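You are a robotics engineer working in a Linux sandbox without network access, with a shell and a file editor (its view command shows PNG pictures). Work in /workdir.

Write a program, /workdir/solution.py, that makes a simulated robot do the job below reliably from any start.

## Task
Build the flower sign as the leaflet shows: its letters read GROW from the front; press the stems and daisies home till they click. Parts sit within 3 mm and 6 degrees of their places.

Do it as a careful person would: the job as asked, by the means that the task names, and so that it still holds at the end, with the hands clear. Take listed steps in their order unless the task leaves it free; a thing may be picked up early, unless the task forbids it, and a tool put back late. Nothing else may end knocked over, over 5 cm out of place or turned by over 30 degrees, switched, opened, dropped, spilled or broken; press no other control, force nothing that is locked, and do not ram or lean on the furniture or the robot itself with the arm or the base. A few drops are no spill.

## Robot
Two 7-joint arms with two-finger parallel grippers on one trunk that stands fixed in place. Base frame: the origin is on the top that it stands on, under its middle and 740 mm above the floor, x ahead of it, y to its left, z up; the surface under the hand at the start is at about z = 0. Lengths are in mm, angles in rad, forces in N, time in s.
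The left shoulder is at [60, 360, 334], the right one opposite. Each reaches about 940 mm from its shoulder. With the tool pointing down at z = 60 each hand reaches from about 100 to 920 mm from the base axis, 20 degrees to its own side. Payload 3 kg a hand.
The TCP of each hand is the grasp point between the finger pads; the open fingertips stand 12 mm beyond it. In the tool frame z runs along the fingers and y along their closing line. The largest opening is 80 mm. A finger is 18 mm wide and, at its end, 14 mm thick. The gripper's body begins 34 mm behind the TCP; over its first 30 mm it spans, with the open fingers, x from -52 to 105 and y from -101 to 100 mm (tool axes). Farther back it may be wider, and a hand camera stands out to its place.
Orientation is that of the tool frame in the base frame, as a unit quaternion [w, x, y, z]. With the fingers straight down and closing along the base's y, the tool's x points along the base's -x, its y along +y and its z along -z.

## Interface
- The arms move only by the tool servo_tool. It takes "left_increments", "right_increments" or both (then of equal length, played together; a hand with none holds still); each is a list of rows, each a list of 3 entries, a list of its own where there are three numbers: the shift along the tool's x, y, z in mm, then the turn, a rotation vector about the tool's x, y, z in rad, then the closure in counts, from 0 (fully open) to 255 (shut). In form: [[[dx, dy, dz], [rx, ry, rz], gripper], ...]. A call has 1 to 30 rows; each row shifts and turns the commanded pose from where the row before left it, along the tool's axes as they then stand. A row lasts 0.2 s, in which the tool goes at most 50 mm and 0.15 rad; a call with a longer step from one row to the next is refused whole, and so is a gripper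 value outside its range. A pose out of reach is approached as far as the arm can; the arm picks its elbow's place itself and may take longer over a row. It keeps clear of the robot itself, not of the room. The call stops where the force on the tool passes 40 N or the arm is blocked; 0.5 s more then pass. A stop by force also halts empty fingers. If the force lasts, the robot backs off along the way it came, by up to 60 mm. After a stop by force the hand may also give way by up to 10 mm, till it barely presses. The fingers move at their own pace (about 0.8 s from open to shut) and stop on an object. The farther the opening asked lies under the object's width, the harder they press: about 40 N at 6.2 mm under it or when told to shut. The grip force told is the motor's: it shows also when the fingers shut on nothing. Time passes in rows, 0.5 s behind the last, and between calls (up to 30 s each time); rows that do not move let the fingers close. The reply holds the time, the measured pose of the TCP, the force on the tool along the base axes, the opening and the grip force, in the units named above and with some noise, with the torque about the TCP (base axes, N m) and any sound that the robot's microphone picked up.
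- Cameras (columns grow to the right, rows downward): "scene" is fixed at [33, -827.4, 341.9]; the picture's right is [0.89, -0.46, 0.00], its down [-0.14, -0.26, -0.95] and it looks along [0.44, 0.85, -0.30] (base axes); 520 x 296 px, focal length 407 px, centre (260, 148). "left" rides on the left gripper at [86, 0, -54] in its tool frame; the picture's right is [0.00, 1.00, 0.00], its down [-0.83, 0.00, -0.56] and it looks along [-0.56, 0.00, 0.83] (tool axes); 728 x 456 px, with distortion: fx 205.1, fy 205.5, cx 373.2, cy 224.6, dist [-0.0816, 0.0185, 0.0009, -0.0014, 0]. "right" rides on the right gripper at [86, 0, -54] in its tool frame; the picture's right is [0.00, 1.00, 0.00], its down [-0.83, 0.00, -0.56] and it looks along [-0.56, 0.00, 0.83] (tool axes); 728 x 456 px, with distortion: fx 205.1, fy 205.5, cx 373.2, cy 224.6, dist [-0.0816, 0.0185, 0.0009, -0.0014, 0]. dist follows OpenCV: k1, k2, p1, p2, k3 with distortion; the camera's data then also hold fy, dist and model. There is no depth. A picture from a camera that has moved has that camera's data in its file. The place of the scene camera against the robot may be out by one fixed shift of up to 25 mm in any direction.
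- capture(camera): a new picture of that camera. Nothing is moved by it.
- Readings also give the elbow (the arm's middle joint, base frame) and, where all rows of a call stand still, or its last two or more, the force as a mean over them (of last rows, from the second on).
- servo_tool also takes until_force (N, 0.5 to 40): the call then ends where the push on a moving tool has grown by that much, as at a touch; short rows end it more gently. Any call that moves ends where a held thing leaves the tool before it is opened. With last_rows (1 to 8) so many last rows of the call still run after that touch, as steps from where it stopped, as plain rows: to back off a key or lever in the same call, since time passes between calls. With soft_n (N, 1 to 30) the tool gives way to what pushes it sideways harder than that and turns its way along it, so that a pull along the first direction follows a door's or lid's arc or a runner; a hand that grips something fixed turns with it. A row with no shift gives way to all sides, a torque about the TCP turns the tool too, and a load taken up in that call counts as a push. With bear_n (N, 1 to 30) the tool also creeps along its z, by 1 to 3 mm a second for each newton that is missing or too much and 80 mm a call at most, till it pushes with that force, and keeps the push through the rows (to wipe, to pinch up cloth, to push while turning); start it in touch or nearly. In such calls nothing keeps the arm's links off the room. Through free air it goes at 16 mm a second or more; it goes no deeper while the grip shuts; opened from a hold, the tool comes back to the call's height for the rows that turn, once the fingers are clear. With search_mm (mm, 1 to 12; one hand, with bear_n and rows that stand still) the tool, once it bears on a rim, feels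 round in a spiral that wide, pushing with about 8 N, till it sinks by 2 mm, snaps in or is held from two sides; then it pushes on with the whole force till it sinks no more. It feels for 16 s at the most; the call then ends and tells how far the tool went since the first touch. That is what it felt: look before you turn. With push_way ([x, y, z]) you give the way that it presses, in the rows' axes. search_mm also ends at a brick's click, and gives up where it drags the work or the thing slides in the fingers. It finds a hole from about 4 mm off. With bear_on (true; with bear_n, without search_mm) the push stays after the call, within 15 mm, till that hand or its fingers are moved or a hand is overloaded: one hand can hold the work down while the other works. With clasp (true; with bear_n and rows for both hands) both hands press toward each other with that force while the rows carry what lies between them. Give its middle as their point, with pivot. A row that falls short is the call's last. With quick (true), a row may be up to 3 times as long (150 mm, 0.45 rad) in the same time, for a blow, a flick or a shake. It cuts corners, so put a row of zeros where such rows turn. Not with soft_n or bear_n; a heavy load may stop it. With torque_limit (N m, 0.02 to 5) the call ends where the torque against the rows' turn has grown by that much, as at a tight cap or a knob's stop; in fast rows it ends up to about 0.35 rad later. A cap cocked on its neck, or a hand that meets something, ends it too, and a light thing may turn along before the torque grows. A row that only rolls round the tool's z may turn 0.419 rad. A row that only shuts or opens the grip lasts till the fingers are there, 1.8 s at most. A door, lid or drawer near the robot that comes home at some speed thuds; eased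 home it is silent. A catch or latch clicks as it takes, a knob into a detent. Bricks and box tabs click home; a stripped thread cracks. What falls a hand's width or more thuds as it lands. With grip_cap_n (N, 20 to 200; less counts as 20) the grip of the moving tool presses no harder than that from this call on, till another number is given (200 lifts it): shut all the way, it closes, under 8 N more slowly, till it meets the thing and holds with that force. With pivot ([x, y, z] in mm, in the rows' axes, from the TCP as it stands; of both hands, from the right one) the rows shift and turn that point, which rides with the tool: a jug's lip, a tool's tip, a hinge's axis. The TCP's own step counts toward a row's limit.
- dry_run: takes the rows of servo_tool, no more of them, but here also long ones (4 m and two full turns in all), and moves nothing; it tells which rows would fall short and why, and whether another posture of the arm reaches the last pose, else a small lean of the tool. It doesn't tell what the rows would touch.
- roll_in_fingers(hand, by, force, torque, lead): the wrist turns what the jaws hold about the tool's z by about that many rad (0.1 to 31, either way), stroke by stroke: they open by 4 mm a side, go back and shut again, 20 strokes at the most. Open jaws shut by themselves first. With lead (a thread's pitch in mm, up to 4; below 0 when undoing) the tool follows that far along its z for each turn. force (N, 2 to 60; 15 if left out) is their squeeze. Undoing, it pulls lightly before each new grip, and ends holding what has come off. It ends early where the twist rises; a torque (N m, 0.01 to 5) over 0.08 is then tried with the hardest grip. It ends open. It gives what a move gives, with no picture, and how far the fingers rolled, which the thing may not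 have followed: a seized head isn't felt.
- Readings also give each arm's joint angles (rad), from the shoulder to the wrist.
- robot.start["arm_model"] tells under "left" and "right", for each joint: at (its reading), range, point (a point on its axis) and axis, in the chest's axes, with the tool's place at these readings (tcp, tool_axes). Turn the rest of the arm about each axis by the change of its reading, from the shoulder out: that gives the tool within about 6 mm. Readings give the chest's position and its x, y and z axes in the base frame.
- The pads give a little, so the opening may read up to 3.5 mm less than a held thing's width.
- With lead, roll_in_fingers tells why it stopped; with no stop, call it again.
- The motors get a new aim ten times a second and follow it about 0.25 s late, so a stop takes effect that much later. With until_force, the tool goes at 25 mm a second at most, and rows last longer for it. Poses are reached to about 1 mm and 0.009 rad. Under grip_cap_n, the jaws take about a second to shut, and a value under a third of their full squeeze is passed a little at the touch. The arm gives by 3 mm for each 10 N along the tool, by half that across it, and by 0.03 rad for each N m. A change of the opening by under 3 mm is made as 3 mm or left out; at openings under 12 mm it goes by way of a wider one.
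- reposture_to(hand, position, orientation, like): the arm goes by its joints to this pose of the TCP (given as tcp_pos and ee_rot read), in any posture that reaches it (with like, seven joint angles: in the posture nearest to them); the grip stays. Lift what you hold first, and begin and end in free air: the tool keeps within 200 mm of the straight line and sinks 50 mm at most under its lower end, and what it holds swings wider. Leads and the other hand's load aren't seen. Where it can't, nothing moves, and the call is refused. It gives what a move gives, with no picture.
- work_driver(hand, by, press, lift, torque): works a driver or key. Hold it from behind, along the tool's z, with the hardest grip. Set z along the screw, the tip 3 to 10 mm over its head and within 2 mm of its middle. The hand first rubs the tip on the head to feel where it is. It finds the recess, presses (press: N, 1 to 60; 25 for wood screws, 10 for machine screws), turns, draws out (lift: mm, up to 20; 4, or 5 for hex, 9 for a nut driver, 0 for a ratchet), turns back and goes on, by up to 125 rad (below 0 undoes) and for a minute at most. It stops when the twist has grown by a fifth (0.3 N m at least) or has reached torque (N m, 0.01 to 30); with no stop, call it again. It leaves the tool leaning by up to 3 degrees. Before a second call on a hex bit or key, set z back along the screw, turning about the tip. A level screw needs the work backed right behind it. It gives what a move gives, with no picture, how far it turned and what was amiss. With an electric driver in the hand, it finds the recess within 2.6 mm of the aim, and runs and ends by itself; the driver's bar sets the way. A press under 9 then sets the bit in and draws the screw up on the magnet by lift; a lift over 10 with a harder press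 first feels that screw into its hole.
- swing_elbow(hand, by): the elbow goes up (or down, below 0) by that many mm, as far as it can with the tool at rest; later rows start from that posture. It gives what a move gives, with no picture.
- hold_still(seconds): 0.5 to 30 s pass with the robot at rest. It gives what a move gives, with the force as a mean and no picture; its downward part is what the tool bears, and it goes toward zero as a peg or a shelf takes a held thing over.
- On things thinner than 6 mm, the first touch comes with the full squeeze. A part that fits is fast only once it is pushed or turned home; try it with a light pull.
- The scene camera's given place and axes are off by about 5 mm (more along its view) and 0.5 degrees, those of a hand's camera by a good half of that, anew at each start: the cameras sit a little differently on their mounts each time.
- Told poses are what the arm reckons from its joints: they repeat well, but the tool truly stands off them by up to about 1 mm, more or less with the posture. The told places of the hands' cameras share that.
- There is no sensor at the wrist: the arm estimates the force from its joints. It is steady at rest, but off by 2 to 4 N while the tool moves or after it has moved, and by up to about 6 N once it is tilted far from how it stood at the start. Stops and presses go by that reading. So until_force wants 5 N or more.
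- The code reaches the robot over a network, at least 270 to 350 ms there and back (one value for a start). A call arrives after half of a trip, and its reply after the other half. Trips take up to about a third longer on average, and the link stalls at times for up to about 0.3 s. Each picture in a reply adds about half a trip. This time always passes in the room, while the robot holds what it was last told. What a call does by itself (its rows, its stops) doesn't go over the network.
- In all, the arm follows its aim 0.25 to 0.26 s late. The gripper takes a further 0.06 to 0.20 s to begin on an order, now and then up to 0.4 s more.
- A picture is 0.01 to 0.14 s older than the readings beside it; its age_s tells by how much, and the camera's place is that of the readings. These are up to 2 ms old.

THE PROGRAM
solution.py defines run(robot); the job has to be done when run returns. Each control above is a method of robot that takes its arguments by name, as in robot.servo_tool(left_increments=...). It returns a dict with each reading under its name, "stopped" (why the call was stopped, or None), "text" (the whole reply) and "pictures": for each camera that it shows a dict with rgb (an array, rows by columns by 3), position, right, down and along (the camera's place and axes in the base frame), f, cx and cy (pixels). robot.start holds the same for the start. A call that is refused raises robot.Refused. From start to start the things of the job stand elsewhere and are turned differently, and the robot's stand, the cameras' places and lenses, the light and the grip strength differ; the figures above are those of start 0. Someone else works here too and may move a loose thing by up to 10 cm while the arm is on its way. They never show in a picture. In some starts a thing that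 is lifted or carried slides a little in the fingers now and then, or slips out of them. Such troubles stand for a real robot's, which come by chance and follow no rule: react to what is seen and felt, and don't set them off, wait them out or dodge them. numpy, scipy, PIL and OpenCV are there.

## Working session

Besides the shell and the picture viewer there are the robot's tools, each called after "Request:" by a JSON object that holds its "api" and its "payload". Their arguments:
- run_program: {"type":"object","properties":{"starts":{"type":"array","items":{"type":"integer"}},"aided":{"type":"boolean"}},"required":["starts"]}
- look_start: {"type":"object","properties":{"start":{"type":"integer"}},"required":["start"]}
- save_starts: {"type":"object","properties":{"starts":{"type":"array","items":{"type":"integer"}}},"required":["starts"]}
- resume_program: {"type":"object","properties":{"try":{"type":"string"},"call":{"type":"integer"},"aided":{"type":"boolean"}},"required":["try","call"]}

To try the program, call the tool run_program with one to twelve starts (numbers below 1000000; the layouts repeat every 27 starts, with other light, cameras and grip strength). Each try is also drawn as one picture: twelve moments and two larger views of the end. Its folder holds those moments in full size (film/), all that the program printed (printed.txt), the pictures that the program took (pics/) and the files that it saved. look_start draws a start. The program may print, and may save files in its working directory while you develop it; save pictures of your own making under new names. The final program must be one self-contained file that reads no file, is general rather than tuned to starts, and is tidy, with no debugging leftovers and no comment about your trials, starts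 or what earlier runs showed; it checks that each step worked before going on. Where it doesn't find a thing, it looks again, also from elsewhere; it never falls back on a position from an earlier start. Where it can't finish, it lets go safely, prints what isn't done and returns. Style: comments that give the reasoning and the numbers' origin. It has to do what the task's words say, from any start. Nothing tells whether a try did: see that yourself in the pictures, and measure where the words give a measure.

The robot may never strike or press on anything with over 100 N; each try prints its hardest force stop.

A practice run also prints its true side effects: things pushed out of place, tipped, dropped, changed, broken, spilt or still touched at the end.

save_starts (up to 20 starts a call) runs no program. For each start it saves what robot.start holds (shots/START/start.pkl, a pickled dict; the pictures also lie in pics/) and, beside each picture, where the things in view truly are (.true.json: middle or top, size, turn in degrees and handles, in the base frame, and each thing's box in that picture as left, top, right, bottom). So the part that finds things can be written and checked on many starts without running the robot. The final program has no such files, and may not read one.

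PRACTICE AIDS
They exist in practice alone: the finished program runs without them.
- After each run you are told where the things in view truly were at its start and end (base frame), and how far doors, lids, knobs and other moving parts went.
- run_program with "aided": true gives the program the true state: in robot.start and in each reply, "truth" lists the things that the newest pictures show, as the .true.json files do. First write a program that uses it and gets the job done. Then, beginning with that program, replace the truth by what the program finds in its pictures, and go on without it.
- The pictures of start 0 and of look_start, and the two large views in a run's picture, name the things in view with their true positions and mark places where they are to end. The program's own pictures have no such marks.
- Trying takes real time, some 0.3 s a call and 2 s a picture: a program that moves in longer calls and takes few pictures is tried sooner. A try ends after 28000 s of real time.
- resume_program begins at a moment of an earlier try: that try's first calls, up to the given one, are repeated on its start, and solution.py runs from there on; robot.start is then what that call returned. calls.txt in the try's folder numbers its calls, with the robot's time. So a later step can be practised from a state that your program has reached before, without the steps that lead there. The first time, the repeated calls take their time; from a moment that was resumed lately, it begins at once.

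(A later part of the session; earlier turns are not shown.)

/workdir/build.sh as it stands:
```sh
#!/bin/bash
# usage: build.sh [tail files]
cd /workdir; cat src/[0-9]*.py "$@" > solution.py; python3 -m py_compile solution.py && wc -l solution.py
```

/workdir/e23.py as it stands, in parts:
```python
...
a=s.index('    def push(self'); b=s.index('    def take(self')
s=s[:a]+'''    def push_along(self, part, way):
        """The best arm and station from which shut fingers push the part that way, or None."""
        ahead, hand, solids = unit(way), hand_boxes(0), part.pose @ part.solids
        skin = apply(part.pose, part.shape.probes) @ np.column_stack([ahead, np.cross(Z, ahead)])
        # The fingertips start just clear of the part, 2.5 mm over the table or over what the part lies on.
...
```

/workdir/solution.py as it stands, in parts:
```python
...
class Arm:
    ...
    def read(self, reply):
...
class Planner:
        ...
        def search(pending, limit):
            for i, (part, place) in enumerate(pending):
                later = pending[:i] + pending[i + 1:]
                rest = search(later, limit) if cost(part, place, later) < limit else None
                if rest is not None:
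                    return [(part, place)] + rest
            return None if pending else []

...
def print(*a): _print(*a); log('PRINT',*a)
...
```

```bash
cd /workdir; ./build.sh; python3 - <<'E'
import ast,re,collections
src=open('solution.py').read(); t=ast.parse(src)
words=collections.Counter(re.findall(r'[A-Za-z_]\w*',re.sub(r'#.*|"""[\s\S]*?"""','',src)))
print([w for w,c in words.items() if c==1 and not hasattr(__builtins__,w) and re.search(r'(def|class) %s\b|\b%s\b( =|,[^(]*=)|import .*%s|self\.%s\b.*='%(w,w,w,w),src)])
for f in ast.walk(t):
    if isinstance(f,ast.FunctionDef):
        st={n.id for n in ast.walk(f) if isinstance(n,ast.Name) and isinstance(n.ctx,ast.Store)}|{a.arg for a in f.args.args}
        ld={n.id for n in ast.walk(f) if isinstance(n,ast.Name) and isinstance(n.ctx,ast.Load)}
        if st-ld-{'_','self'}: print(f.name,st-ld-{'_','self'})
print(collections.Counter(min(len(l)//10*10,200) for l in src.split('\n') if len(l)>100))
E
grep -n "\.spread\|\.choice\|\.last_pose" src/*.py | grep -v last_pose | cut -c1-120; python3 -c "import black" ; python3 -c "import yapf"; awk 'length>120 {print FILENAME":"FNR": "$0}' src/*.py
```

```text
2316 solution.py
['numpy', 'least_squares', 'INTER_LINEAR', 'camera', 'little']
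Counter({100: 140, 110: 83, 120: 54, 130: 20, 140: 2})
src/50_reach.py:122:            aim = trees[0][random.integers(len(trees[0]))][-1] + random.choice([0.3, 0.8]) * random.
src/72_search.py:23:            poses = spins(360)[self.random.integers(360, size=len(rows))] @ self.random.choice(rests
src/72_search.py:24:            probes = (poses[:, :3, :3] @ self.random.choice(self.probes, len(rows))[..., None])[...,
src/30_room.py:89:     return tools[:, None] @ np.concatenate([CORES, hand[len(CORES):]]), np.pad(SWELL, (0, len(hand) - len(SWELL)))[:, None]
src/30_room.py:137:         own = [gaps_between(balls[:, LINK <= 2], wrist), drum_gaps(*np.moveaxis(wrist[..., :3], 2, 0)) - wrist[..., 3] + 5,
src/30_room.py:139:                gaps_between(moving, self.balls), ball_gaps(moving, self.solids) - 5, box_gaps(tools[:, None] @ hand, self.solids) - 8]
src/30_room.py:141:         slacks = [gaps - SELF_GAP for gaps in own] + [drum_slack(tools, hand), 2 * (ball_gaps(moving, self.things) - ARM_GAP)]
src/35_shapes.py:12: BLURS_INTO = {"leaf": {"green": 1.0, "yellow": 0.6}, "amber": {"yellow": 1.0, "wood": 0.6}, "clay": {"dark": 0.4, "pink": 0.3},
src/40_kit.py:167:     grasps = grasps_at((0, 0, 25), 35.0, (-30, -15, 0, 15, 30)) + grasps_at((0, 0, 24), 35.0, (38, 45, 52, 60, 68, 76), short=6)
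src/40_kit.py:170:     part = Part(name, "pot", boxes((-17, 17, -17, 17, 0, POT_HEIGHT)), shape, shift(on.seat[0, 3], 0, PLINTH_TOP), grasps,
src/40_kit.py:175:     part.odd_grasps = grasps_lying((0, 0, 23), 35.0, 12) + grasps_at((0, 0, 21), 35.0, (135, 155, 180, -160, -148), 1.5, short=13)
src/40_kit.py:181:     grasps += grasps_at((0, 0, 17), 46.0, (-30, 53), 0.4, short=4)  # with the pads' ends, for right beside an arm's foot
src/40_kit.py:184:     shape = Shape(lathe([(6.3, 0), (6.3, 11)], "leaf", sides=12), lathe([(6.1, 16.6), (4.9, 17.8), (2.4, 18.6)], "amber", sides=16),
src/40_kit.py:194:         part.odd_grasps += grasps_at((0, 0, 3), 12.6, [lean], 1.5, short=12 + (10 * abs(np.sin(np.radians(lean))) - 6) / -np.cos(np.radians(lean)))
src/40_kit.py:219:     return Thing("flower holder", boxes(*spans), Shape(*[block(*span, "wood") for span in spans], *holes, angular=True), spins(2))
src/50_reach.py:28:         near = (norm(works[:, :3, 3] - station.work[:3, 3]) < 15) & (norm(turn_vector(inv(station.work) @ works)) < 0.18)
src/65_view.py:22:     values = cv2.remap(image, flat, None, cv2.INTER_LINEAR, borderMode=cv2.BORDER_REPLICATE) if flat.size else np.zeros(0)
src/65_view.py:57:         self.balls = np.concatenate([limb_balls(a.side, link_frames(a.side, a.posture))[0, LINK <= (5 if a is arm else 7)]
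src/65_view.py:93:             chances[..., COLOUR_NUMBER[name]] += sum(share * chances[..., COLOUR_NUMBER[like]] for like, share in likes.items())
src/65_view.py:108:         return distort(np.clip(local[..., :2] / np.maximum(local[..., 2:], 1e-3), -5, 5), self.distortion) * self.focal + self.centre
src/65_view.py:119:         return np.minimum(box_ranges(eye, rays, np.concatenate([self.solids, *solids])), ball_ranges(eye, rays, self.balls))
src/70_fit.py:111:         agreement = np.concatenate([plain / (1 + ((miss - rate @ twist) / 1.2) ** 4) for rate, (miss, plain) in zip(rates, edges)])
src/70_fit.py:124:     return Lines(view, points, along @ [[0, -1], [1, 0]], np.full(len(points), COLOUR_NUMBER["dark"]), np.full(len(points), -1))
src/70_fit.py:137:             targets = [(lines_of(thing.shape, thing.pose, view, kit.solids(but=[thing])), thing.pose) for thing in things]
src/70_fit.py:150:         twists, spread = (values.reshape(-1, 6) for values in solve_twists(equations, spreads, offsets, 0.3 + reach / 6))
src/72_search.py:24:             probes = (poses[:, :3, :3] @ self.random.choice(self.probes, len(rows))[..., None])[..., 0] + poses[:, :3, 3]
src/72_search.py:40:             total += np.sum(weights * sample(evidence, pixels) * view.frames(pixels) * (far < sample(ranges, pixels) + 3), axis=1)
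src/72_search.py:67:         for keep, step in ((4 * count, 0.2), (4 * count, 0.12), (2 * count, 0.08), (2 * count, 0.05), (count, 0.03), (count, 0.02)):
src/75_sight.py:47:         """The shapes that tell a thing, each with what may hide it. Where little shows of the plinth, its parts help."""
src/75_sight.py:59:                 found = found._replace(match=found.match * min(1, found.length / ENOUGH_LINE) * (0.88 if spreads is ANYHOW else 1))
src/75_sight.py:96:                     best = best_of([best, best_from(search.jostled([best.pose] * (6 // len(thing.twins)), freedom, step), spreads)])
src/75_sight.py:116:         hints = {kit.letter_holder: (kit.letters, 75), kit.flower_holder: (kit.stems, 75), kit.letters[3]: (kit.letters, 150)}
src/75_sight.py:127:                 if isinstance(thing, Part) and thing.last_pose is not None:  # it may not have moved, or have slipped home
src/75_sight.py:136:             return kept_unless_beaten(*(self.fit(thing, thing.pose, views, spreads, NEAR_REACHES) for spreads in (UNMOVED, NUDGED)))
src/75_sight.py:157:                 if found.length > ENOUGH_LINE and (found.match < 0.8 * FOUND or moved_by > 4 + 0.06 * thing.shape.radius):
src/75_sight.py:175:         gains = ((heights > slides) & (heights < slides + stem.length - TIP_LENGTH)) @ (green * shown * norm(np.gradient(pixels, axis=0)))
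src/75_sight.py:193:             return best_of(fit(part.shape, start, [view], self.solids(part), spreads + slack, NEAR_REACHES, frame, held=True)
src/75_sight.py:198:             slid = best_of([slid] + [fit_from(SLID, slide, pitch) for slide in (0, 8) for pitch in np.linspace(-1, 1, 10)])
src/75_sight.py:208:         right, *turned = (self.fit(part, self.kit.plinth.pose @ part.seat @ twin, views, spreads, (6, 3, 2)) for twin in part.twins)
src/75_sight.py:209:         return best_of([right] + [found for found in turned if part.kind != "letter" or found.match > 1.15 * right.match])
src/75_sight.py:229:             bare |= np.all(view.frames(pixels) & (sample(view.colour_maps[COLOUR_NUMBER["table"]], pixels) > 40), axis=1)
src/78_plan.py:69:             costs = dislike(ways) + 4.0 * (box_ranges(point, -ways, solids) < distance) + 6.0 * (self.arms[OTHER[side]].part is not None)
src/78_plan.py:112:         hidden = sum(box_ranges(pose[:3, 3] + (part.entry + 1) * Z, unit(eyes + way * works[:, :3, 1]), room.things) < 120
src/78_plan.py:114:         costs = np.interp(gap, (WORK_GAP, 4, 10), (0.9, 0.4, 0)) + 0.8 * lean + (0.6 if part.kind == "stem" else 0.1) * hidden
src/78_plan.py:115:         return best_station(room, works, hovers, costs, hand, load, self.arms[side].posture if came_from is None else came_from)
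src/78_plan.py:123:         gaps = np.array([self.gap_on_way_down(side, part, station.work, station.hover, opening) for opening in openings_for(grasp)])
src/78_plan.py:130:         return sorted((Option(station.cost + grasp.cost, side, grasp, station) for side, grasp, station in found if station),
src/78_plan.py:141:                 station = self.station(option.side, part, pose_of(spot), option.grasp, option.station and option.station.posture)
src/78_plan.py:155:         for spot, openness in zip(spots, self.openness(part, [pose_of(spot)[:3, 3] for spot in spots]) if spots else []):
src/78_plan.py:157:             gap = box_gaps((pose @ part.solids)[None], np.concatenate([FEET, FIXED[1:], *self.sight.solids(part, spot.base)]))[0]
src/78_plan.py:169:         return [Spot(None, place @ shift(*-apply(pose, part.shape.middle)[:2]) @ pose, 0.0) for place in chosen for pose in poses]
src/78_plan.py:176:             slots += [(kit.plinth, other.seat) for other in kit.letters if {part.name, other.name} == {"G", "O"}]  # same tenon
src/78_plan.py:179:             slots = [Spot(kit.flower_holder, shift(x, 40, HOLDER_PLATE), 20.0) for x in (-40, 40) if part.kind == "stem"]
src/78_plan.py:208:         places = {side: self.table_spots(part, [side], spins(1), 2) for side in SIDES if any(take.side == side for take in takes)}
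src/78_plan.py:232:         hands = np.concatenate([spins(24) @ shift(z=12.2 * np.cos(lean) + 9.6 * abs(np.sin(lean))) @ turn(lean * Y) @ DOWN
src/78_plan.py:234:         for tip, side in itertools.product(tips, sorted(SIDES, key=lambda side: abs(norm(part.middle() - FOOT[side][:3, 3]) - 460))):
src/78_plan.py:238:                 works = works[(room.hand_gap(shift(*step) @ works, hand) > WORK_GAP) & (drum_slack(shift(*step) @ works, hand) > 3)]
src/78_plan.py:251:             gaps = box_gaps(np.array([shift(*step) @ part.pose @ part.solids for step in np.linspace(0 * way, way, 16)]), others)
src/78_plan.py:295:         found = next(filter(None, (search(start, limit) for limit in (EASY, 4.3, 5.5, 7, 10, 100) for start in starts)), None)
src/78_plan.py:301:             raise Trouble("no way was found to bring the " + " and the ".join(part.name for part in parts) + " into place")
src/78_plan.py:309:         found = found or next(filter(None, (self.best_to(spot, part, held) for spot in self.spots(part, [arm.side]))), None)
src/80_job.py:36:         slack, best = (self.planner.room(arm.side, clear_of=where).arm_slack(postures, arm.boxes()) for where in (None, point))
src/80_job.py:69:             tools = np.array([on_table(*eye[:2], outward + aside, z) for aside in asides]) @ LOOKING_DOWN @ inv(arm.mount)
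src/80_job.py:70:             station = best_station(self.planner.room(arm.side, clear_of=eye), tools, tools, np.abs(asides), arm.boxes(), NO_LOAD, arm.posture)
src/80_job.py:125:                 second, best = sorted((self.sight.fit(part, part.pose @ twin, views, RESTING, NEAR_REACHES) for twin in part.twins),
src/80_job.py:130:                 best = best_of(self.sight.fit(part, part.pose @ twin, views, ANYHOW, NEAR_REACHES) for twin in part.twins)
src/85_build.py:64:                 raise Trouble(f"the fingers closed to {arm.opening:.0f} mm on the {part.name}, not to {grasp.width:.0f}")
src/85_build.py:176:             capped = [daisy.stem for daisy in self.kit.daisies if daisy.fitted]  # mostly hidden, and proved by the daisy
src/85_build.py:179:         self.find_again([thing for thing in self.kit.things if thing.last_pose is not None and thing.pose is None] + pending)Traceback (most recent call last):
  File "<string>", line 1, in <module>
    import black
ModuleNotFoundError: No module named 'black'
Traceback (most recent call last):
  File "<string>", line 1, in <module>
    import yapf
ModuleNotFoundError: No module named 'yapf'
```

```bash
cd /workdir && ls && cat o5.txt 2>/dev/null | tail -80; ps aux | grep python | head
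```

```text
C.pkl
__pycache__
bd.py
build.sh
cal0.pkl
cal0.py
cols.pkl
core.py
data.py
dev.py
devlog.py
e1.py
e10.py
e11.py
e2.py
e20.py
e21.py
e22.py
e23.py
e3.py
e3lib.py
e4.py
e5.py
e6.py
e7.py
e8.py
e9.py
ed.py
ep028.pkl
ep_eval.py
ep_make.py
ev.sh
geo.py
guard.pkl
guard2.pkl
gx.npy
kin.py
layouts.pkl
lf.sh
lg.sh
lib0.py
lq.sh
mk.sh
mklay.py
mont.py
ms.py
o1.txt
o2.txt
o3.txt
o4.txt
o5.txt
p.py
p_drop.py
p_focus.py
p_guard.py
p_len.py
p_tip.py
p_v1.py
pics
pl.sh
r1.pkl
r2.pkl
res.pkl
rp.py
runs
shots
sl.sh
sol_031.py
solution.py
src
src_bak1
src_bak2
src_bak3
src_bak4
src_bak5
src_bak6
start0
t1.py
t10.py
t11.py
t12.py
t13.py
t14.py
t15.py
t16.py
t17.py
t18.py
t19.py
t2.py
t20.py
t21.py
t22.py
t23.py
t24.py
t25.py
t26.py
t27.py
t28.py
t29.py
t3.py
t30.py
t31.py
t32.py
t33.py
t34.py
t35.py
t36.py
t37.py
t38.py
t39.py
t4.py
t40.py
t41.py
t42.py
t43.py
t44.py
t45.py
t46.py
t47.py
t48.py
t49.py
t5.py
t50.py
t51.py
t52.py
t53.py
t54.py
t55.py
t56.py
t57.py
t58.py
t6.py
t60.py
t61.py
t62.py
t63.py
t64.py
t65.py
t66.py
t67.py
t7.py
t70.py
t71.py
t72.py
t73.py
t74.py
t75.py
t76.py
t77.py
t78.py
t79.py
t8.py
t80.py
t81.py
t82.py
t83.py
t84.py
t85.py
t86.py
t9.py
t_dbg.py
t_guard.py
t_guard2.py
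t_guard3.py
t_guard4.py
t_guard5.py
t_ik.py
t_legs.py
t_ov.py
t_plan.py
t_reach.py
t_ref.py
tab.py
tab2.py
truthkit.py
v
w1.pkl
w2.pkl
agent    12365  0.0  0.0   4320  2660 ?        S    15:52   0:00 grep python
```

```bash
cd /workdir && wc -l src/*.py && cat build.sh && cat pl.sh && awk 'length>120' src/*.py | wc -l
```

```text
    92 src/10_poses.py
    96 src/20_kinematics.py
   148 src/30_room.py
   115 src/35_shapes.py
   250 src/40_kit.py
   152 src/50_reach.py
   120 src/60_arm.py
   162 src/65_view.py
   157 src/70_fit.py
    76 src/72_search.py
   232 src/75_sight.py
   315 src/78_plan.py
   164 src/80_job.py
   237 src/85_build.py
  2316 total
#!/bin/bash
# usage: build.sh [tail files]
cd /workdir; cat src/[0-9]*.py "$@" > solution.py; python3 -m py_compile solution.py && wc -l solution.py
#!/bin/bash
cd /workdir; (OMP_NUM_THREADS=1 python3 t_plan.py $1 > o1.txt 2>&1 &  OMP_NUM_THREADS=1 python3 t_plan.py $2 > o2.txt 2>&1; wait); cat o1.txt o2.txt | cut -c1-260
66
```

```bash
cd /workdir && cat src/10_poses.py src/20_kinematics.py src/30_room.py
```

```text
import contextlib
import functools
import itertools
from collections import namedtuple

import cv2
import numpy as np
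from scipy.optimize import least_squares
from scipy.sparse.csgraph import dijkstra
from scipy.spatial.transform import Rotation

SIDES = ("left", "right")
OTHER = {"left": "right", "right": "left"}


class Trouble(Exception):
    """A step did not work; its text says what was seen or felt."""


# --------------------------------------------------------------------------------------------
# Poses are 4 x 4 matrices, in mm and rad.
# --------------------------------------------------------------------------------------------

X, Y, Z = np.eye(3)
DOWN = np.diag([-1.0, 1.0, -1.0, 1.0])  # fingers straight down, closing along y


def shift(x=0.0, y=0.0, z=0.0):
    pose = np.eye(4)
    pose[:3, 3] = x, y, z
    return pose


def turn(vector):
    pose = np.eye(4)
    pose[:3, :3] = cv2.Rodrigues(np.asarray(vector, float))[0]
    return pose


def spins(count):
    return np.array([turn(2 * np.pi * i / count * Z) for i in range(count)])


def inv(pose):
    return np.linalg.inv(pose)


def apply(pose, points):
    return np.asarray(points, float) @ pose[:3, :3].T + pose[:3, 3]


def turn_vector(pose):
    return Rotation.from_matrix(pose[..., :3, :3]).as_rotvec()


def heading(pose):
    return np.arctan2(pose[1, 0], pose[0, 0])


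def on_table(x, y, yaw, z=0.0):
    return shift(x, y, z) @ turn(yaw * Z)


def dot(a, b):
    return np.einsum("...i,...i", a, b)


def norm(vectors):
    return np.sqrt(dot(vectors, vectors))


def unit(vectors):
    return vectors / np.maximum(norm(vectors), 1e-9)[..., None]


def between(a, b, part):
    """The pose that far along the straight way from a to b."""
    pose = a @ turn(part * turn_vector(inv(a) @ b))
    pose[:3, 3] = a[:3, 3] + part * (b[:3, 3] - a[:3, 3])
    return pose


def apart(a, b):
    """Distance and angle between two poses."""
    return norm(a[:3, 3] - b[:3, 3]), norm(turn_vector(inv(a) @ b))


def nearest(poses, pose):
    """That of the poses which is turned the least against the pose."""
    return poses[np.argmin(norm(turn_vector(inv(pose) @ poses)))]


# --------------------------------------------------------------------------------------------
# Kinematics. The joint axes in robot.start["arm_model"] are those of a Franka arm; these are its
# link lengths as modified Denavit-Hartenberg rows (a, d, sine of the twist).
# --------------------------------------------------------------------------------------------

LINKS = [(0, 334, 0), (0, 0, -1), (0, 316, 1), (82.5, 0, 1), (-82.5, 384, -1), (0, 0, 1), (88, 0, 1)]
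TOOL = shift(z=207) @ np.diag([-1.0, -1.0, 1.0, 1.0])
FOOT = {"left": shift(60, 360), "right": shift(60, -360)}
# Link angle = reading * SIGN + ZERO.
SIGN = {"left": np.array([-1.0, 1, -1, -1, -1, -1, -1]), "right": np.array([1.0, 1, 1, -1, 1, -1, 1])}
ZERO = np.array([0, 0, 0, 0, 0, np.pi, 0])
LOWEST = np.array([-2.862, -1.728, -2.862, 0.105, -2.862, -0.576, -3.648])
HIGHEST = np.array([2.862, 1.728, 2.862, 3.037, 2.862, 3.124, 2.077])
ROLLS = np.linspace(LOWEST[6] + 0.1, HIGHEST[6] - 0.1, 64)  # the spare freedom, in 5 degree steps


def link_frames(side, postures):
    """For each posture the frames of the foot, of the seven links and of the tool."""
    angles = np.atleast_2d(postures) * SIGN[side] + ZERO
    frames = np.empty((len(angles), 9, 4, 4))
    frames[:, 0] = FOOT[side]
    for i, (a, d, twist) in enumerate(LINKS):
        joint = np.tile(np.eye(4), (len(angles), 1, 1))
        joint[:, 0, 0] = joint[:, 1, 1] = np.cos(angles[:, i])
        joint[:, 1, 0] = np.sin(angles[:, i])
        joint[:, 0, 1] = -joint[:, 1, 0]
        flat = 1 - abs(twist)
        link = np.array([[1, 0, 0, a], [0, flat, -twist, -twist * d], [0, twist, flat, flat * d], [0, 0, 0, 1]])
        frames[:, i + 1] = frames[:, i] @ link @ joint
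    frames[:, 8] = frames[:, 7] @ TOOL
    return frames


def tool_pose(side, posture):
    return link_frames(side, posture)[0, 8]


def joint_room(postures):
    return np.minimum(postures - LOWEST, HIGHEST - postures)


def postures_for(side, poses):
    """All postures that reach the tool poses, and for each the number of its pose.

    With the last joint given, the wrist's middle is known; its distance from the shoulder gives
    the elbow's angle, and the wrist and the shoulder then have two solutions each.
    """
    flange = inv(FOOT[side] @ shift(z=LINKS[0][1])) @ np.asarray(poses) @ inv(TOOL)
    number = np.repeat(np.arange(len(flange)), len(ROLLS))
    t7 = np.tile(ROLLS * SIGN[side][6], len(flange))[:, None]
    x7, y7, z7, origin = np.moveaxis(flange[number, :3], 2, 0)
    x6, y6 = np.cos(t7) * x7 - np.sin(t7) * y7, -z7
    wrist = origin - 88 * x6
    upper, fore = np.hypot(316, 82.5), np.hypot(384, 82.5)
    found = []
    with np.errstate(invalid="ignore", divide="ignore"):
        t4 = -np.arccos((dot(wrist, wrist) - upper ** 2 - fore ** 2) / (2 * upper * fore))[:, None]
        t4 -= np.arctan(82.5 / 316) + np.arctan(82.5 / 384)
        across = 316 * np.sin(t4) + 82.5 * np.cos(t4) - 82.5  # the wrist in the elbow's axes
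        along = 316 * np.cos(t4) - 82.5 * np.sin(t4) + 384
        u, v = dot(wrist, x6)[:, None], dot(wrist, y6)[:, None]
        for wrist_way, shoulder_way in itertools.product((1, -1), repeat=2):
            t6 = np.arctan2(u, v) + wrist_way * np.arccos(along / np.hypot(u, v))
            x5, z5 = np.cos(t6) * x6 - np.sin(t6) * y6, np.sin(t6) * x6 + np.cos(t6) * y6
            x4 = (wrist - along * z5) / across
            t5 = np.arctan2(-dot(x5, np.cross(x4, z5)), dot(x5, x4))
            x3, z3 = np.cos(t4) * x4 - np.sin(t4) * z5, np.sin(t4) * x4 + np.cos(t4) * z5
            t2 = shoulder_way * np.arccos(z3[:, 2])
            t1 = np.arctan2(shoulder_way * z3[:, 1], shoulder_way * z3[:, 0])
            z2 = np.stack([-np.sin(t1), np.cos(t1), 0 * t1], axis=1)
            t3 = np.arctan2(dot(x3, z2), dot(x3, np.cross(z2, z3)))
            found.append(np.column_stack([t1, t2, t3, t4, t5, t6, t7]))
        postures = ((np.concatenate(found) - ZERO) * SIGN[side] - LOWEST) % (2 * np.pi) + LOWEST
        good = np.all(joint_room(postures) > 0, axis=1)
    return postures[good], np.tile(number, 4)[good]


def follow(side, postures, poses):
    """Where the joints go when each tool is led to a nearby pose with the least joint motion.

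    Returns the postures and whether each got there.
    """
    postures = np.array(postures)
    for _ in range(6):
        frames = link_frames(side, postures)
        tool = frames[:, 8]
        # 200 mm a radian makes turns and shifts count about alike.
        miss = np.hstack([(poses[..., :3, 3] - tool[:, :3, 3]) / 200,
                          turn_vector(poses[..., :3, :3] @ tool[:, :3, :3].transpose(0, 2, 1))])
        axes = frames[:, 1:8, :3, 2] * SIGN[side][:, None]
        rates = np.concatenate([np.cross(axes, tool[:, None, :3, 3] - frames[:, 1:8, :3, 3]) / 200, axes], axis=2)
        pull = np.linalg.solve(rates.transpose(0, 2, 1) @ rates + 1e-3 * np.eye(6), miss[..., None])
        postures += np.clip((rates @ pull)[..., 0], -0.3, 0.3)
    return postures, norm(miss) < 2e-3


# --------------------------------------------------------------------------------------------
# Clearances. A box is a pose whose axes are as long as its half sides; a ball is (x, y, z, r).
# --------------------------------------------------------------------------------------------

FAR = 40.0  # gaps wider than this are not told apart


def boxes(*spans):
    """Boxes from their spans (x0, x1, y0, y1, z0, z1)."""
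    spans = np.reshape(np.array(spans, float), (-1, 3, 2))
    return np.reshape([shift(*s.mean(axis=1)) @ np.diag([*(s[:, 1] - s[:, 0]) / 2, 1]) for s in spans], (-1, 4, 4))


def column(radius, height, count=4):
    """So many boxes that together make an upright prism with twice as many sides."""
    side = radius * np.tan(np.pi / 2 / count)
    return spins(2 * count)[:count] @ boxes((-radius, radius, -side, side, 0, height))


def ball_gaps(balls, solids):
    """Gaps (..., box, ball) between balls (..., ball, 4) and boxes (..., box, 4, 4)."""
    halves = norm(np.swapaxes(solids[..., :3, :3], -1, -2))[..., None, :]
    local = (balls[..., None, :, :3] - solids[..., None, :3, 3]) @ (solids[..., :3, :3] / halves)
    return norm(np.maximum(np.abs(local) - halves, 0)) - balls[..., None, :, 3]


def box_gaps(moving, fixed):
    """For each set of boxes in moving the least gap to the fixed ones, by separating axes."""
    hulls = np.concatenate([moving[..., :3, 3], norm(norm(moving[..., :3, :3]))[..., None]], axis=-1)
    case, j, i = np.nonzero(ball_gaps(hulls, fixed) < FAR)
    a, b = moving[case, i, :3], fixed[j, :3]
    edges = np.concatenate([a[..., :3], b[..., :3]], axis=2)
    ways = unit(edges.transpose(0, 2, 1))
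    axes = unit(np.concatenate([ways, np.cross(ways[:, :3, None], ways[:, None, 3:]).reshape(-1, 9, 3)], axis=1))
    gaps = np.abs(axes @ (a - b)[..., 3:])[..., 0] - np.abs(axes @ edges).sum(axis=2)
    least = np.full(len(moving), FAR)
    np.minimum.at(least, case, np.where(norm(axes) > 0.5, gaps, -np.inf).max(axis=1))
    return least


# The gripper in its tool frame, measured from the other hand's pictures: the body in two steps,
# the small box opposite the camera, the camera and its stalk.
PALM = boxes((-22, 22, -101, 101, -50, -34), (-30, 30, -101, 101, -110, -50), (-52, -28, -16, 16, -82, -46),
             (75, 111, -20, 20, -83, -48), (30, 75, -15, 15, -100, -72))
# A finger is 14 mm thick at its end; behind the pad it slants outward by 32 degrees.
FINGER = np.concatenate([boxes((-9.6, 9.6, 0, 14.3, -6, 12)),
                         shift(0, 14.3, -6) @ turn(np.radians(32) * X) @ boxes((-10, 10, -13, 0, -30, 0))])
# Balls that cover the right arm's links, each in its link's frame: (link, x, y, z, r).
LIMBS = np.array([
    (0, 0, 0, 60, 75), (0, -60, 0, 60, 70), (0, 0, 0, 10, 78),
    (1, 0, -88, 0, 65), (1, 0, -30, 0, 66), (1, 0, 0, -60, 60), (1, 0, 0, -120, 60), (1, 0, 0, -170, 60),
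    (2, 0, 0, 30, 66), (2, 0, 0, 88, 65), (2, 0, -60, 20, 57), (2, 0, -120, 0, 57), (2, 0, -170, 0, 57),
    (3, 0, 0, -60, 50), (3, 0, 0, -100, 57), (3, 82, 60, 0, 52), (3, 82, 20, 0, 55),
    (4, 0, 0, 20, 55), (4, 0, 0, 60, 52), (4, -82, 95, 0, 57), (4, -82, 60, 0, 55),
    (5, 0, 55, 0, 55), (5, 0, 75, 0, 50), (5, 0, 0, -220, 57), (5, 0, 50, -180, 50), (5, 0, 80, -140, 30),
    (5, 0, 88, -95, 30), (5, 0, 95, -50, 30),
    (6, 0, 0, 10, 51), (6, 88, 30, 0, 51), (6, 88, -10, 0, 51),
    (7, 0, 0, 70, 44), (7, 0, -40, 70, 25), (7, 0, -70, 70, 22)], float)
LINK = LIMBS[:, 0].astype(int)
# The left arm is the mirror image: that flips z in links 2, 4 and 6, and y in the others.
MIRROR = {"right": 1.0, "left": np.where(np.isin(LINK, (2, 4, 6))[:, None], [1, 1, -1], [1, -1, 1])}
FEET = np.concatenate([FOOT[side] @ boxes((-160, 20, -100, 100, 0, 40), (-130, 0, -75, 75, 40, 125)) for side in SIDES])
# The robot guards itself by shapes of its own, which dry runs show: a drum round each foot with a
# block behind it, and for a hand these boxes and those of the fingers, each swollen by so many mm.
DRUM_RADIUS, DRUM_HEIGHT = 96.5, 146.0
CORES = boxes((-11.5, 11.5, -93, 93, -61, -47), (-11, 11, -81, 81, -111, -70), (-52, -28, -16, 16, -78, -45),
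              (92.5, 98.5, -4.5, 4.5, -77.5, -66), (30, 75, -15, 15, -100, -72))
SWELL = np.array([16, 23, 8, 19.5, 0, 7, 7, 7, 7])
BOX_GRID = np.array(list(itertools.product((-1, 1), np.linspace(-1, 1, 13), (-1, 0, 1), [1]))).T
# What never moves: the table, and the mast between the arms with its foot, its plate and its
# pole, which leans back by 0.225 rad.
FIXED = np.concatenate([boxes((-1500, 1500, -1500, 1500, -100, 0), (-125, 73, -26, 26, 92, 107)), column(48, 92),
                        shift(-3, 0, 107) @ turn(-0.225 * Y) @ column(16, 800)])

# Least gaps in mm: robot to itself, links to things, hand to things on its way and at its work.
SELF_GAP, ARM_GAP, TRAVEL_GAP, WORK_GAP = -10.0, 8.0, 16.0, 1.5
# The shapes only roughly match those of the robot's own guard: it stops a servo move at a gap of
# -10 to 5 mm, where a dry run has the last word, and refuses a change of posture under 14 mm.
SPARE = 14.0 - SELF_GAP


def hand_boxes(opening):
    finger = shift(y=opening / 2) @ FINGER
    return np.concatenate([PALM, finger, spins(2)[1] @ finger])


def as_guarded(tools, hand):
    """The guard's boxes for a hand and its load at each tool pose, and by how much they are swollen."""
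    return tools[:, None] @ np.concatenate([CORES, hand[len(CORES):]]), np.pad(SWELL, (0, len(hand) - len(SWELL)))[:, None]


def drum_gaps(x, y, z):
    """From points to the nearer drum, or to the block behind it."""
    x, y = x - FOOT["left"][0, 3], np.abs(y) - FOOT["left"][1, 3]
    gaps = []
    for beyond in ([np.hypot(x, y) - DRUM_RADIUS, z - DRUM_HEIGHT], [np.abs(x + 70) - 65, np.abs(y) - 70, z - 120]):
        gaps.append(np.linalg.norm(np.maximum(beyond, 0), axis=0) + np.minimum(np.max(beyond, axis=0), 0))
    return np.minimum(*gaps)


def drum_slack(tools, hand):
    """The hand's gap to the drums is known to 1.5 mm, so it is used up farther than the other gaps."""
    cores, swell = as_guarded(tools, hand)
    gap = np.min(drum_gaps(*np.moveaxis(cores[..., :3, :] @ BOX_GRID, -2, 0)) - swell, axis=(1, 2))
    return np.minimum(3 * gap + 3, gap + 6)


def limb_balls(side, frames):
    frames = frames[:, LINK]
    middles = (frames[..., :3, :3] @ (LIMBS[:, 1:4] * MIRROR[side])[..., None])[..., 0] + frames[..., :3, 3]
    return np.concatenate([middles, np.broadcast_to(LIMBS[:, 4:], (len(frames), len(LIMBS), 1))], axis=2)


def gaps_between(balls, others):
    return norm(balls[..., :, None, :3] - others[..., None, :, :3]) - balls[..., :, None, 3] - others[..., None, :, 3]


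class Room:
    """What one arm has to keep clear of: the things on the table and the rest of the robot."""

    def __init__(self, side, things, other_posture, other_hand, shunned):
        self.side, self.shunned = side, shunned
        self.things = np.concatenate([FIXED, *things])
        frames = link_frames(OTHER[side], other_posture)
        self.balls = limb_balls(OTHER[side], frames)[0]
        self.solids = frames[0, 8] @ other_hand

    def hand_gap(self, poses, hand):
        """The gap from the hand's boxes to the things, at each tool pose."""
        return box_gaps(np.asarray(poses)[:, None] @ hand, self.things)

    def arm_slack(self, postures, hand):
        """By how much each posture keeps more than the least gaps, that of hand to things aside."""
        frames = link_frames(self.side, postures)
        tools, balls = frames[:, 8], limb_balls(self.side, frames)
        moving, wrist, (cores, swell) = balls[:, LINK >= 2], balls[:, LINK >= 5], as_guarded(tools, hand)
        own = [gaps_between(balls[:, LINK <= 2], wrist), drum_gaps(*np.moveaxis(wrist[..., :3], 2, 0)) - wrist[..., 3] + 5,
               ball_gaps(balls[:, LINK <= 5], cores) - swell, ball_gaps(self.balls, cores) - swell,
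               gaps_between(moving, self.balls), ball_gaps(moving, self.solids) - 5, box_gaps(tools[:, None] @ hand, self.solids) - 8]
        # The gap to things is better known than that to the guard, so a millimetre there counts double.
        slacks = [gaps - SELF_GAP for gaps in own] + [drum_slack(tools, hand), 2 * (ball_gaps(moving, self.things) - ARM_GAP)]
        return np.min([slack.reshape(len(tools), -1).min(axis=1) for slack in slacks], axis=0)

    def travel_slack(self, postures, hand):
        poses = link_frames(self.side, postures)[:, 8]
        return np.minimum(self.arm_slack(postures, hand) - SPARE, self.hand_gap(poses, hand) - TRAVEL_GAP)
```

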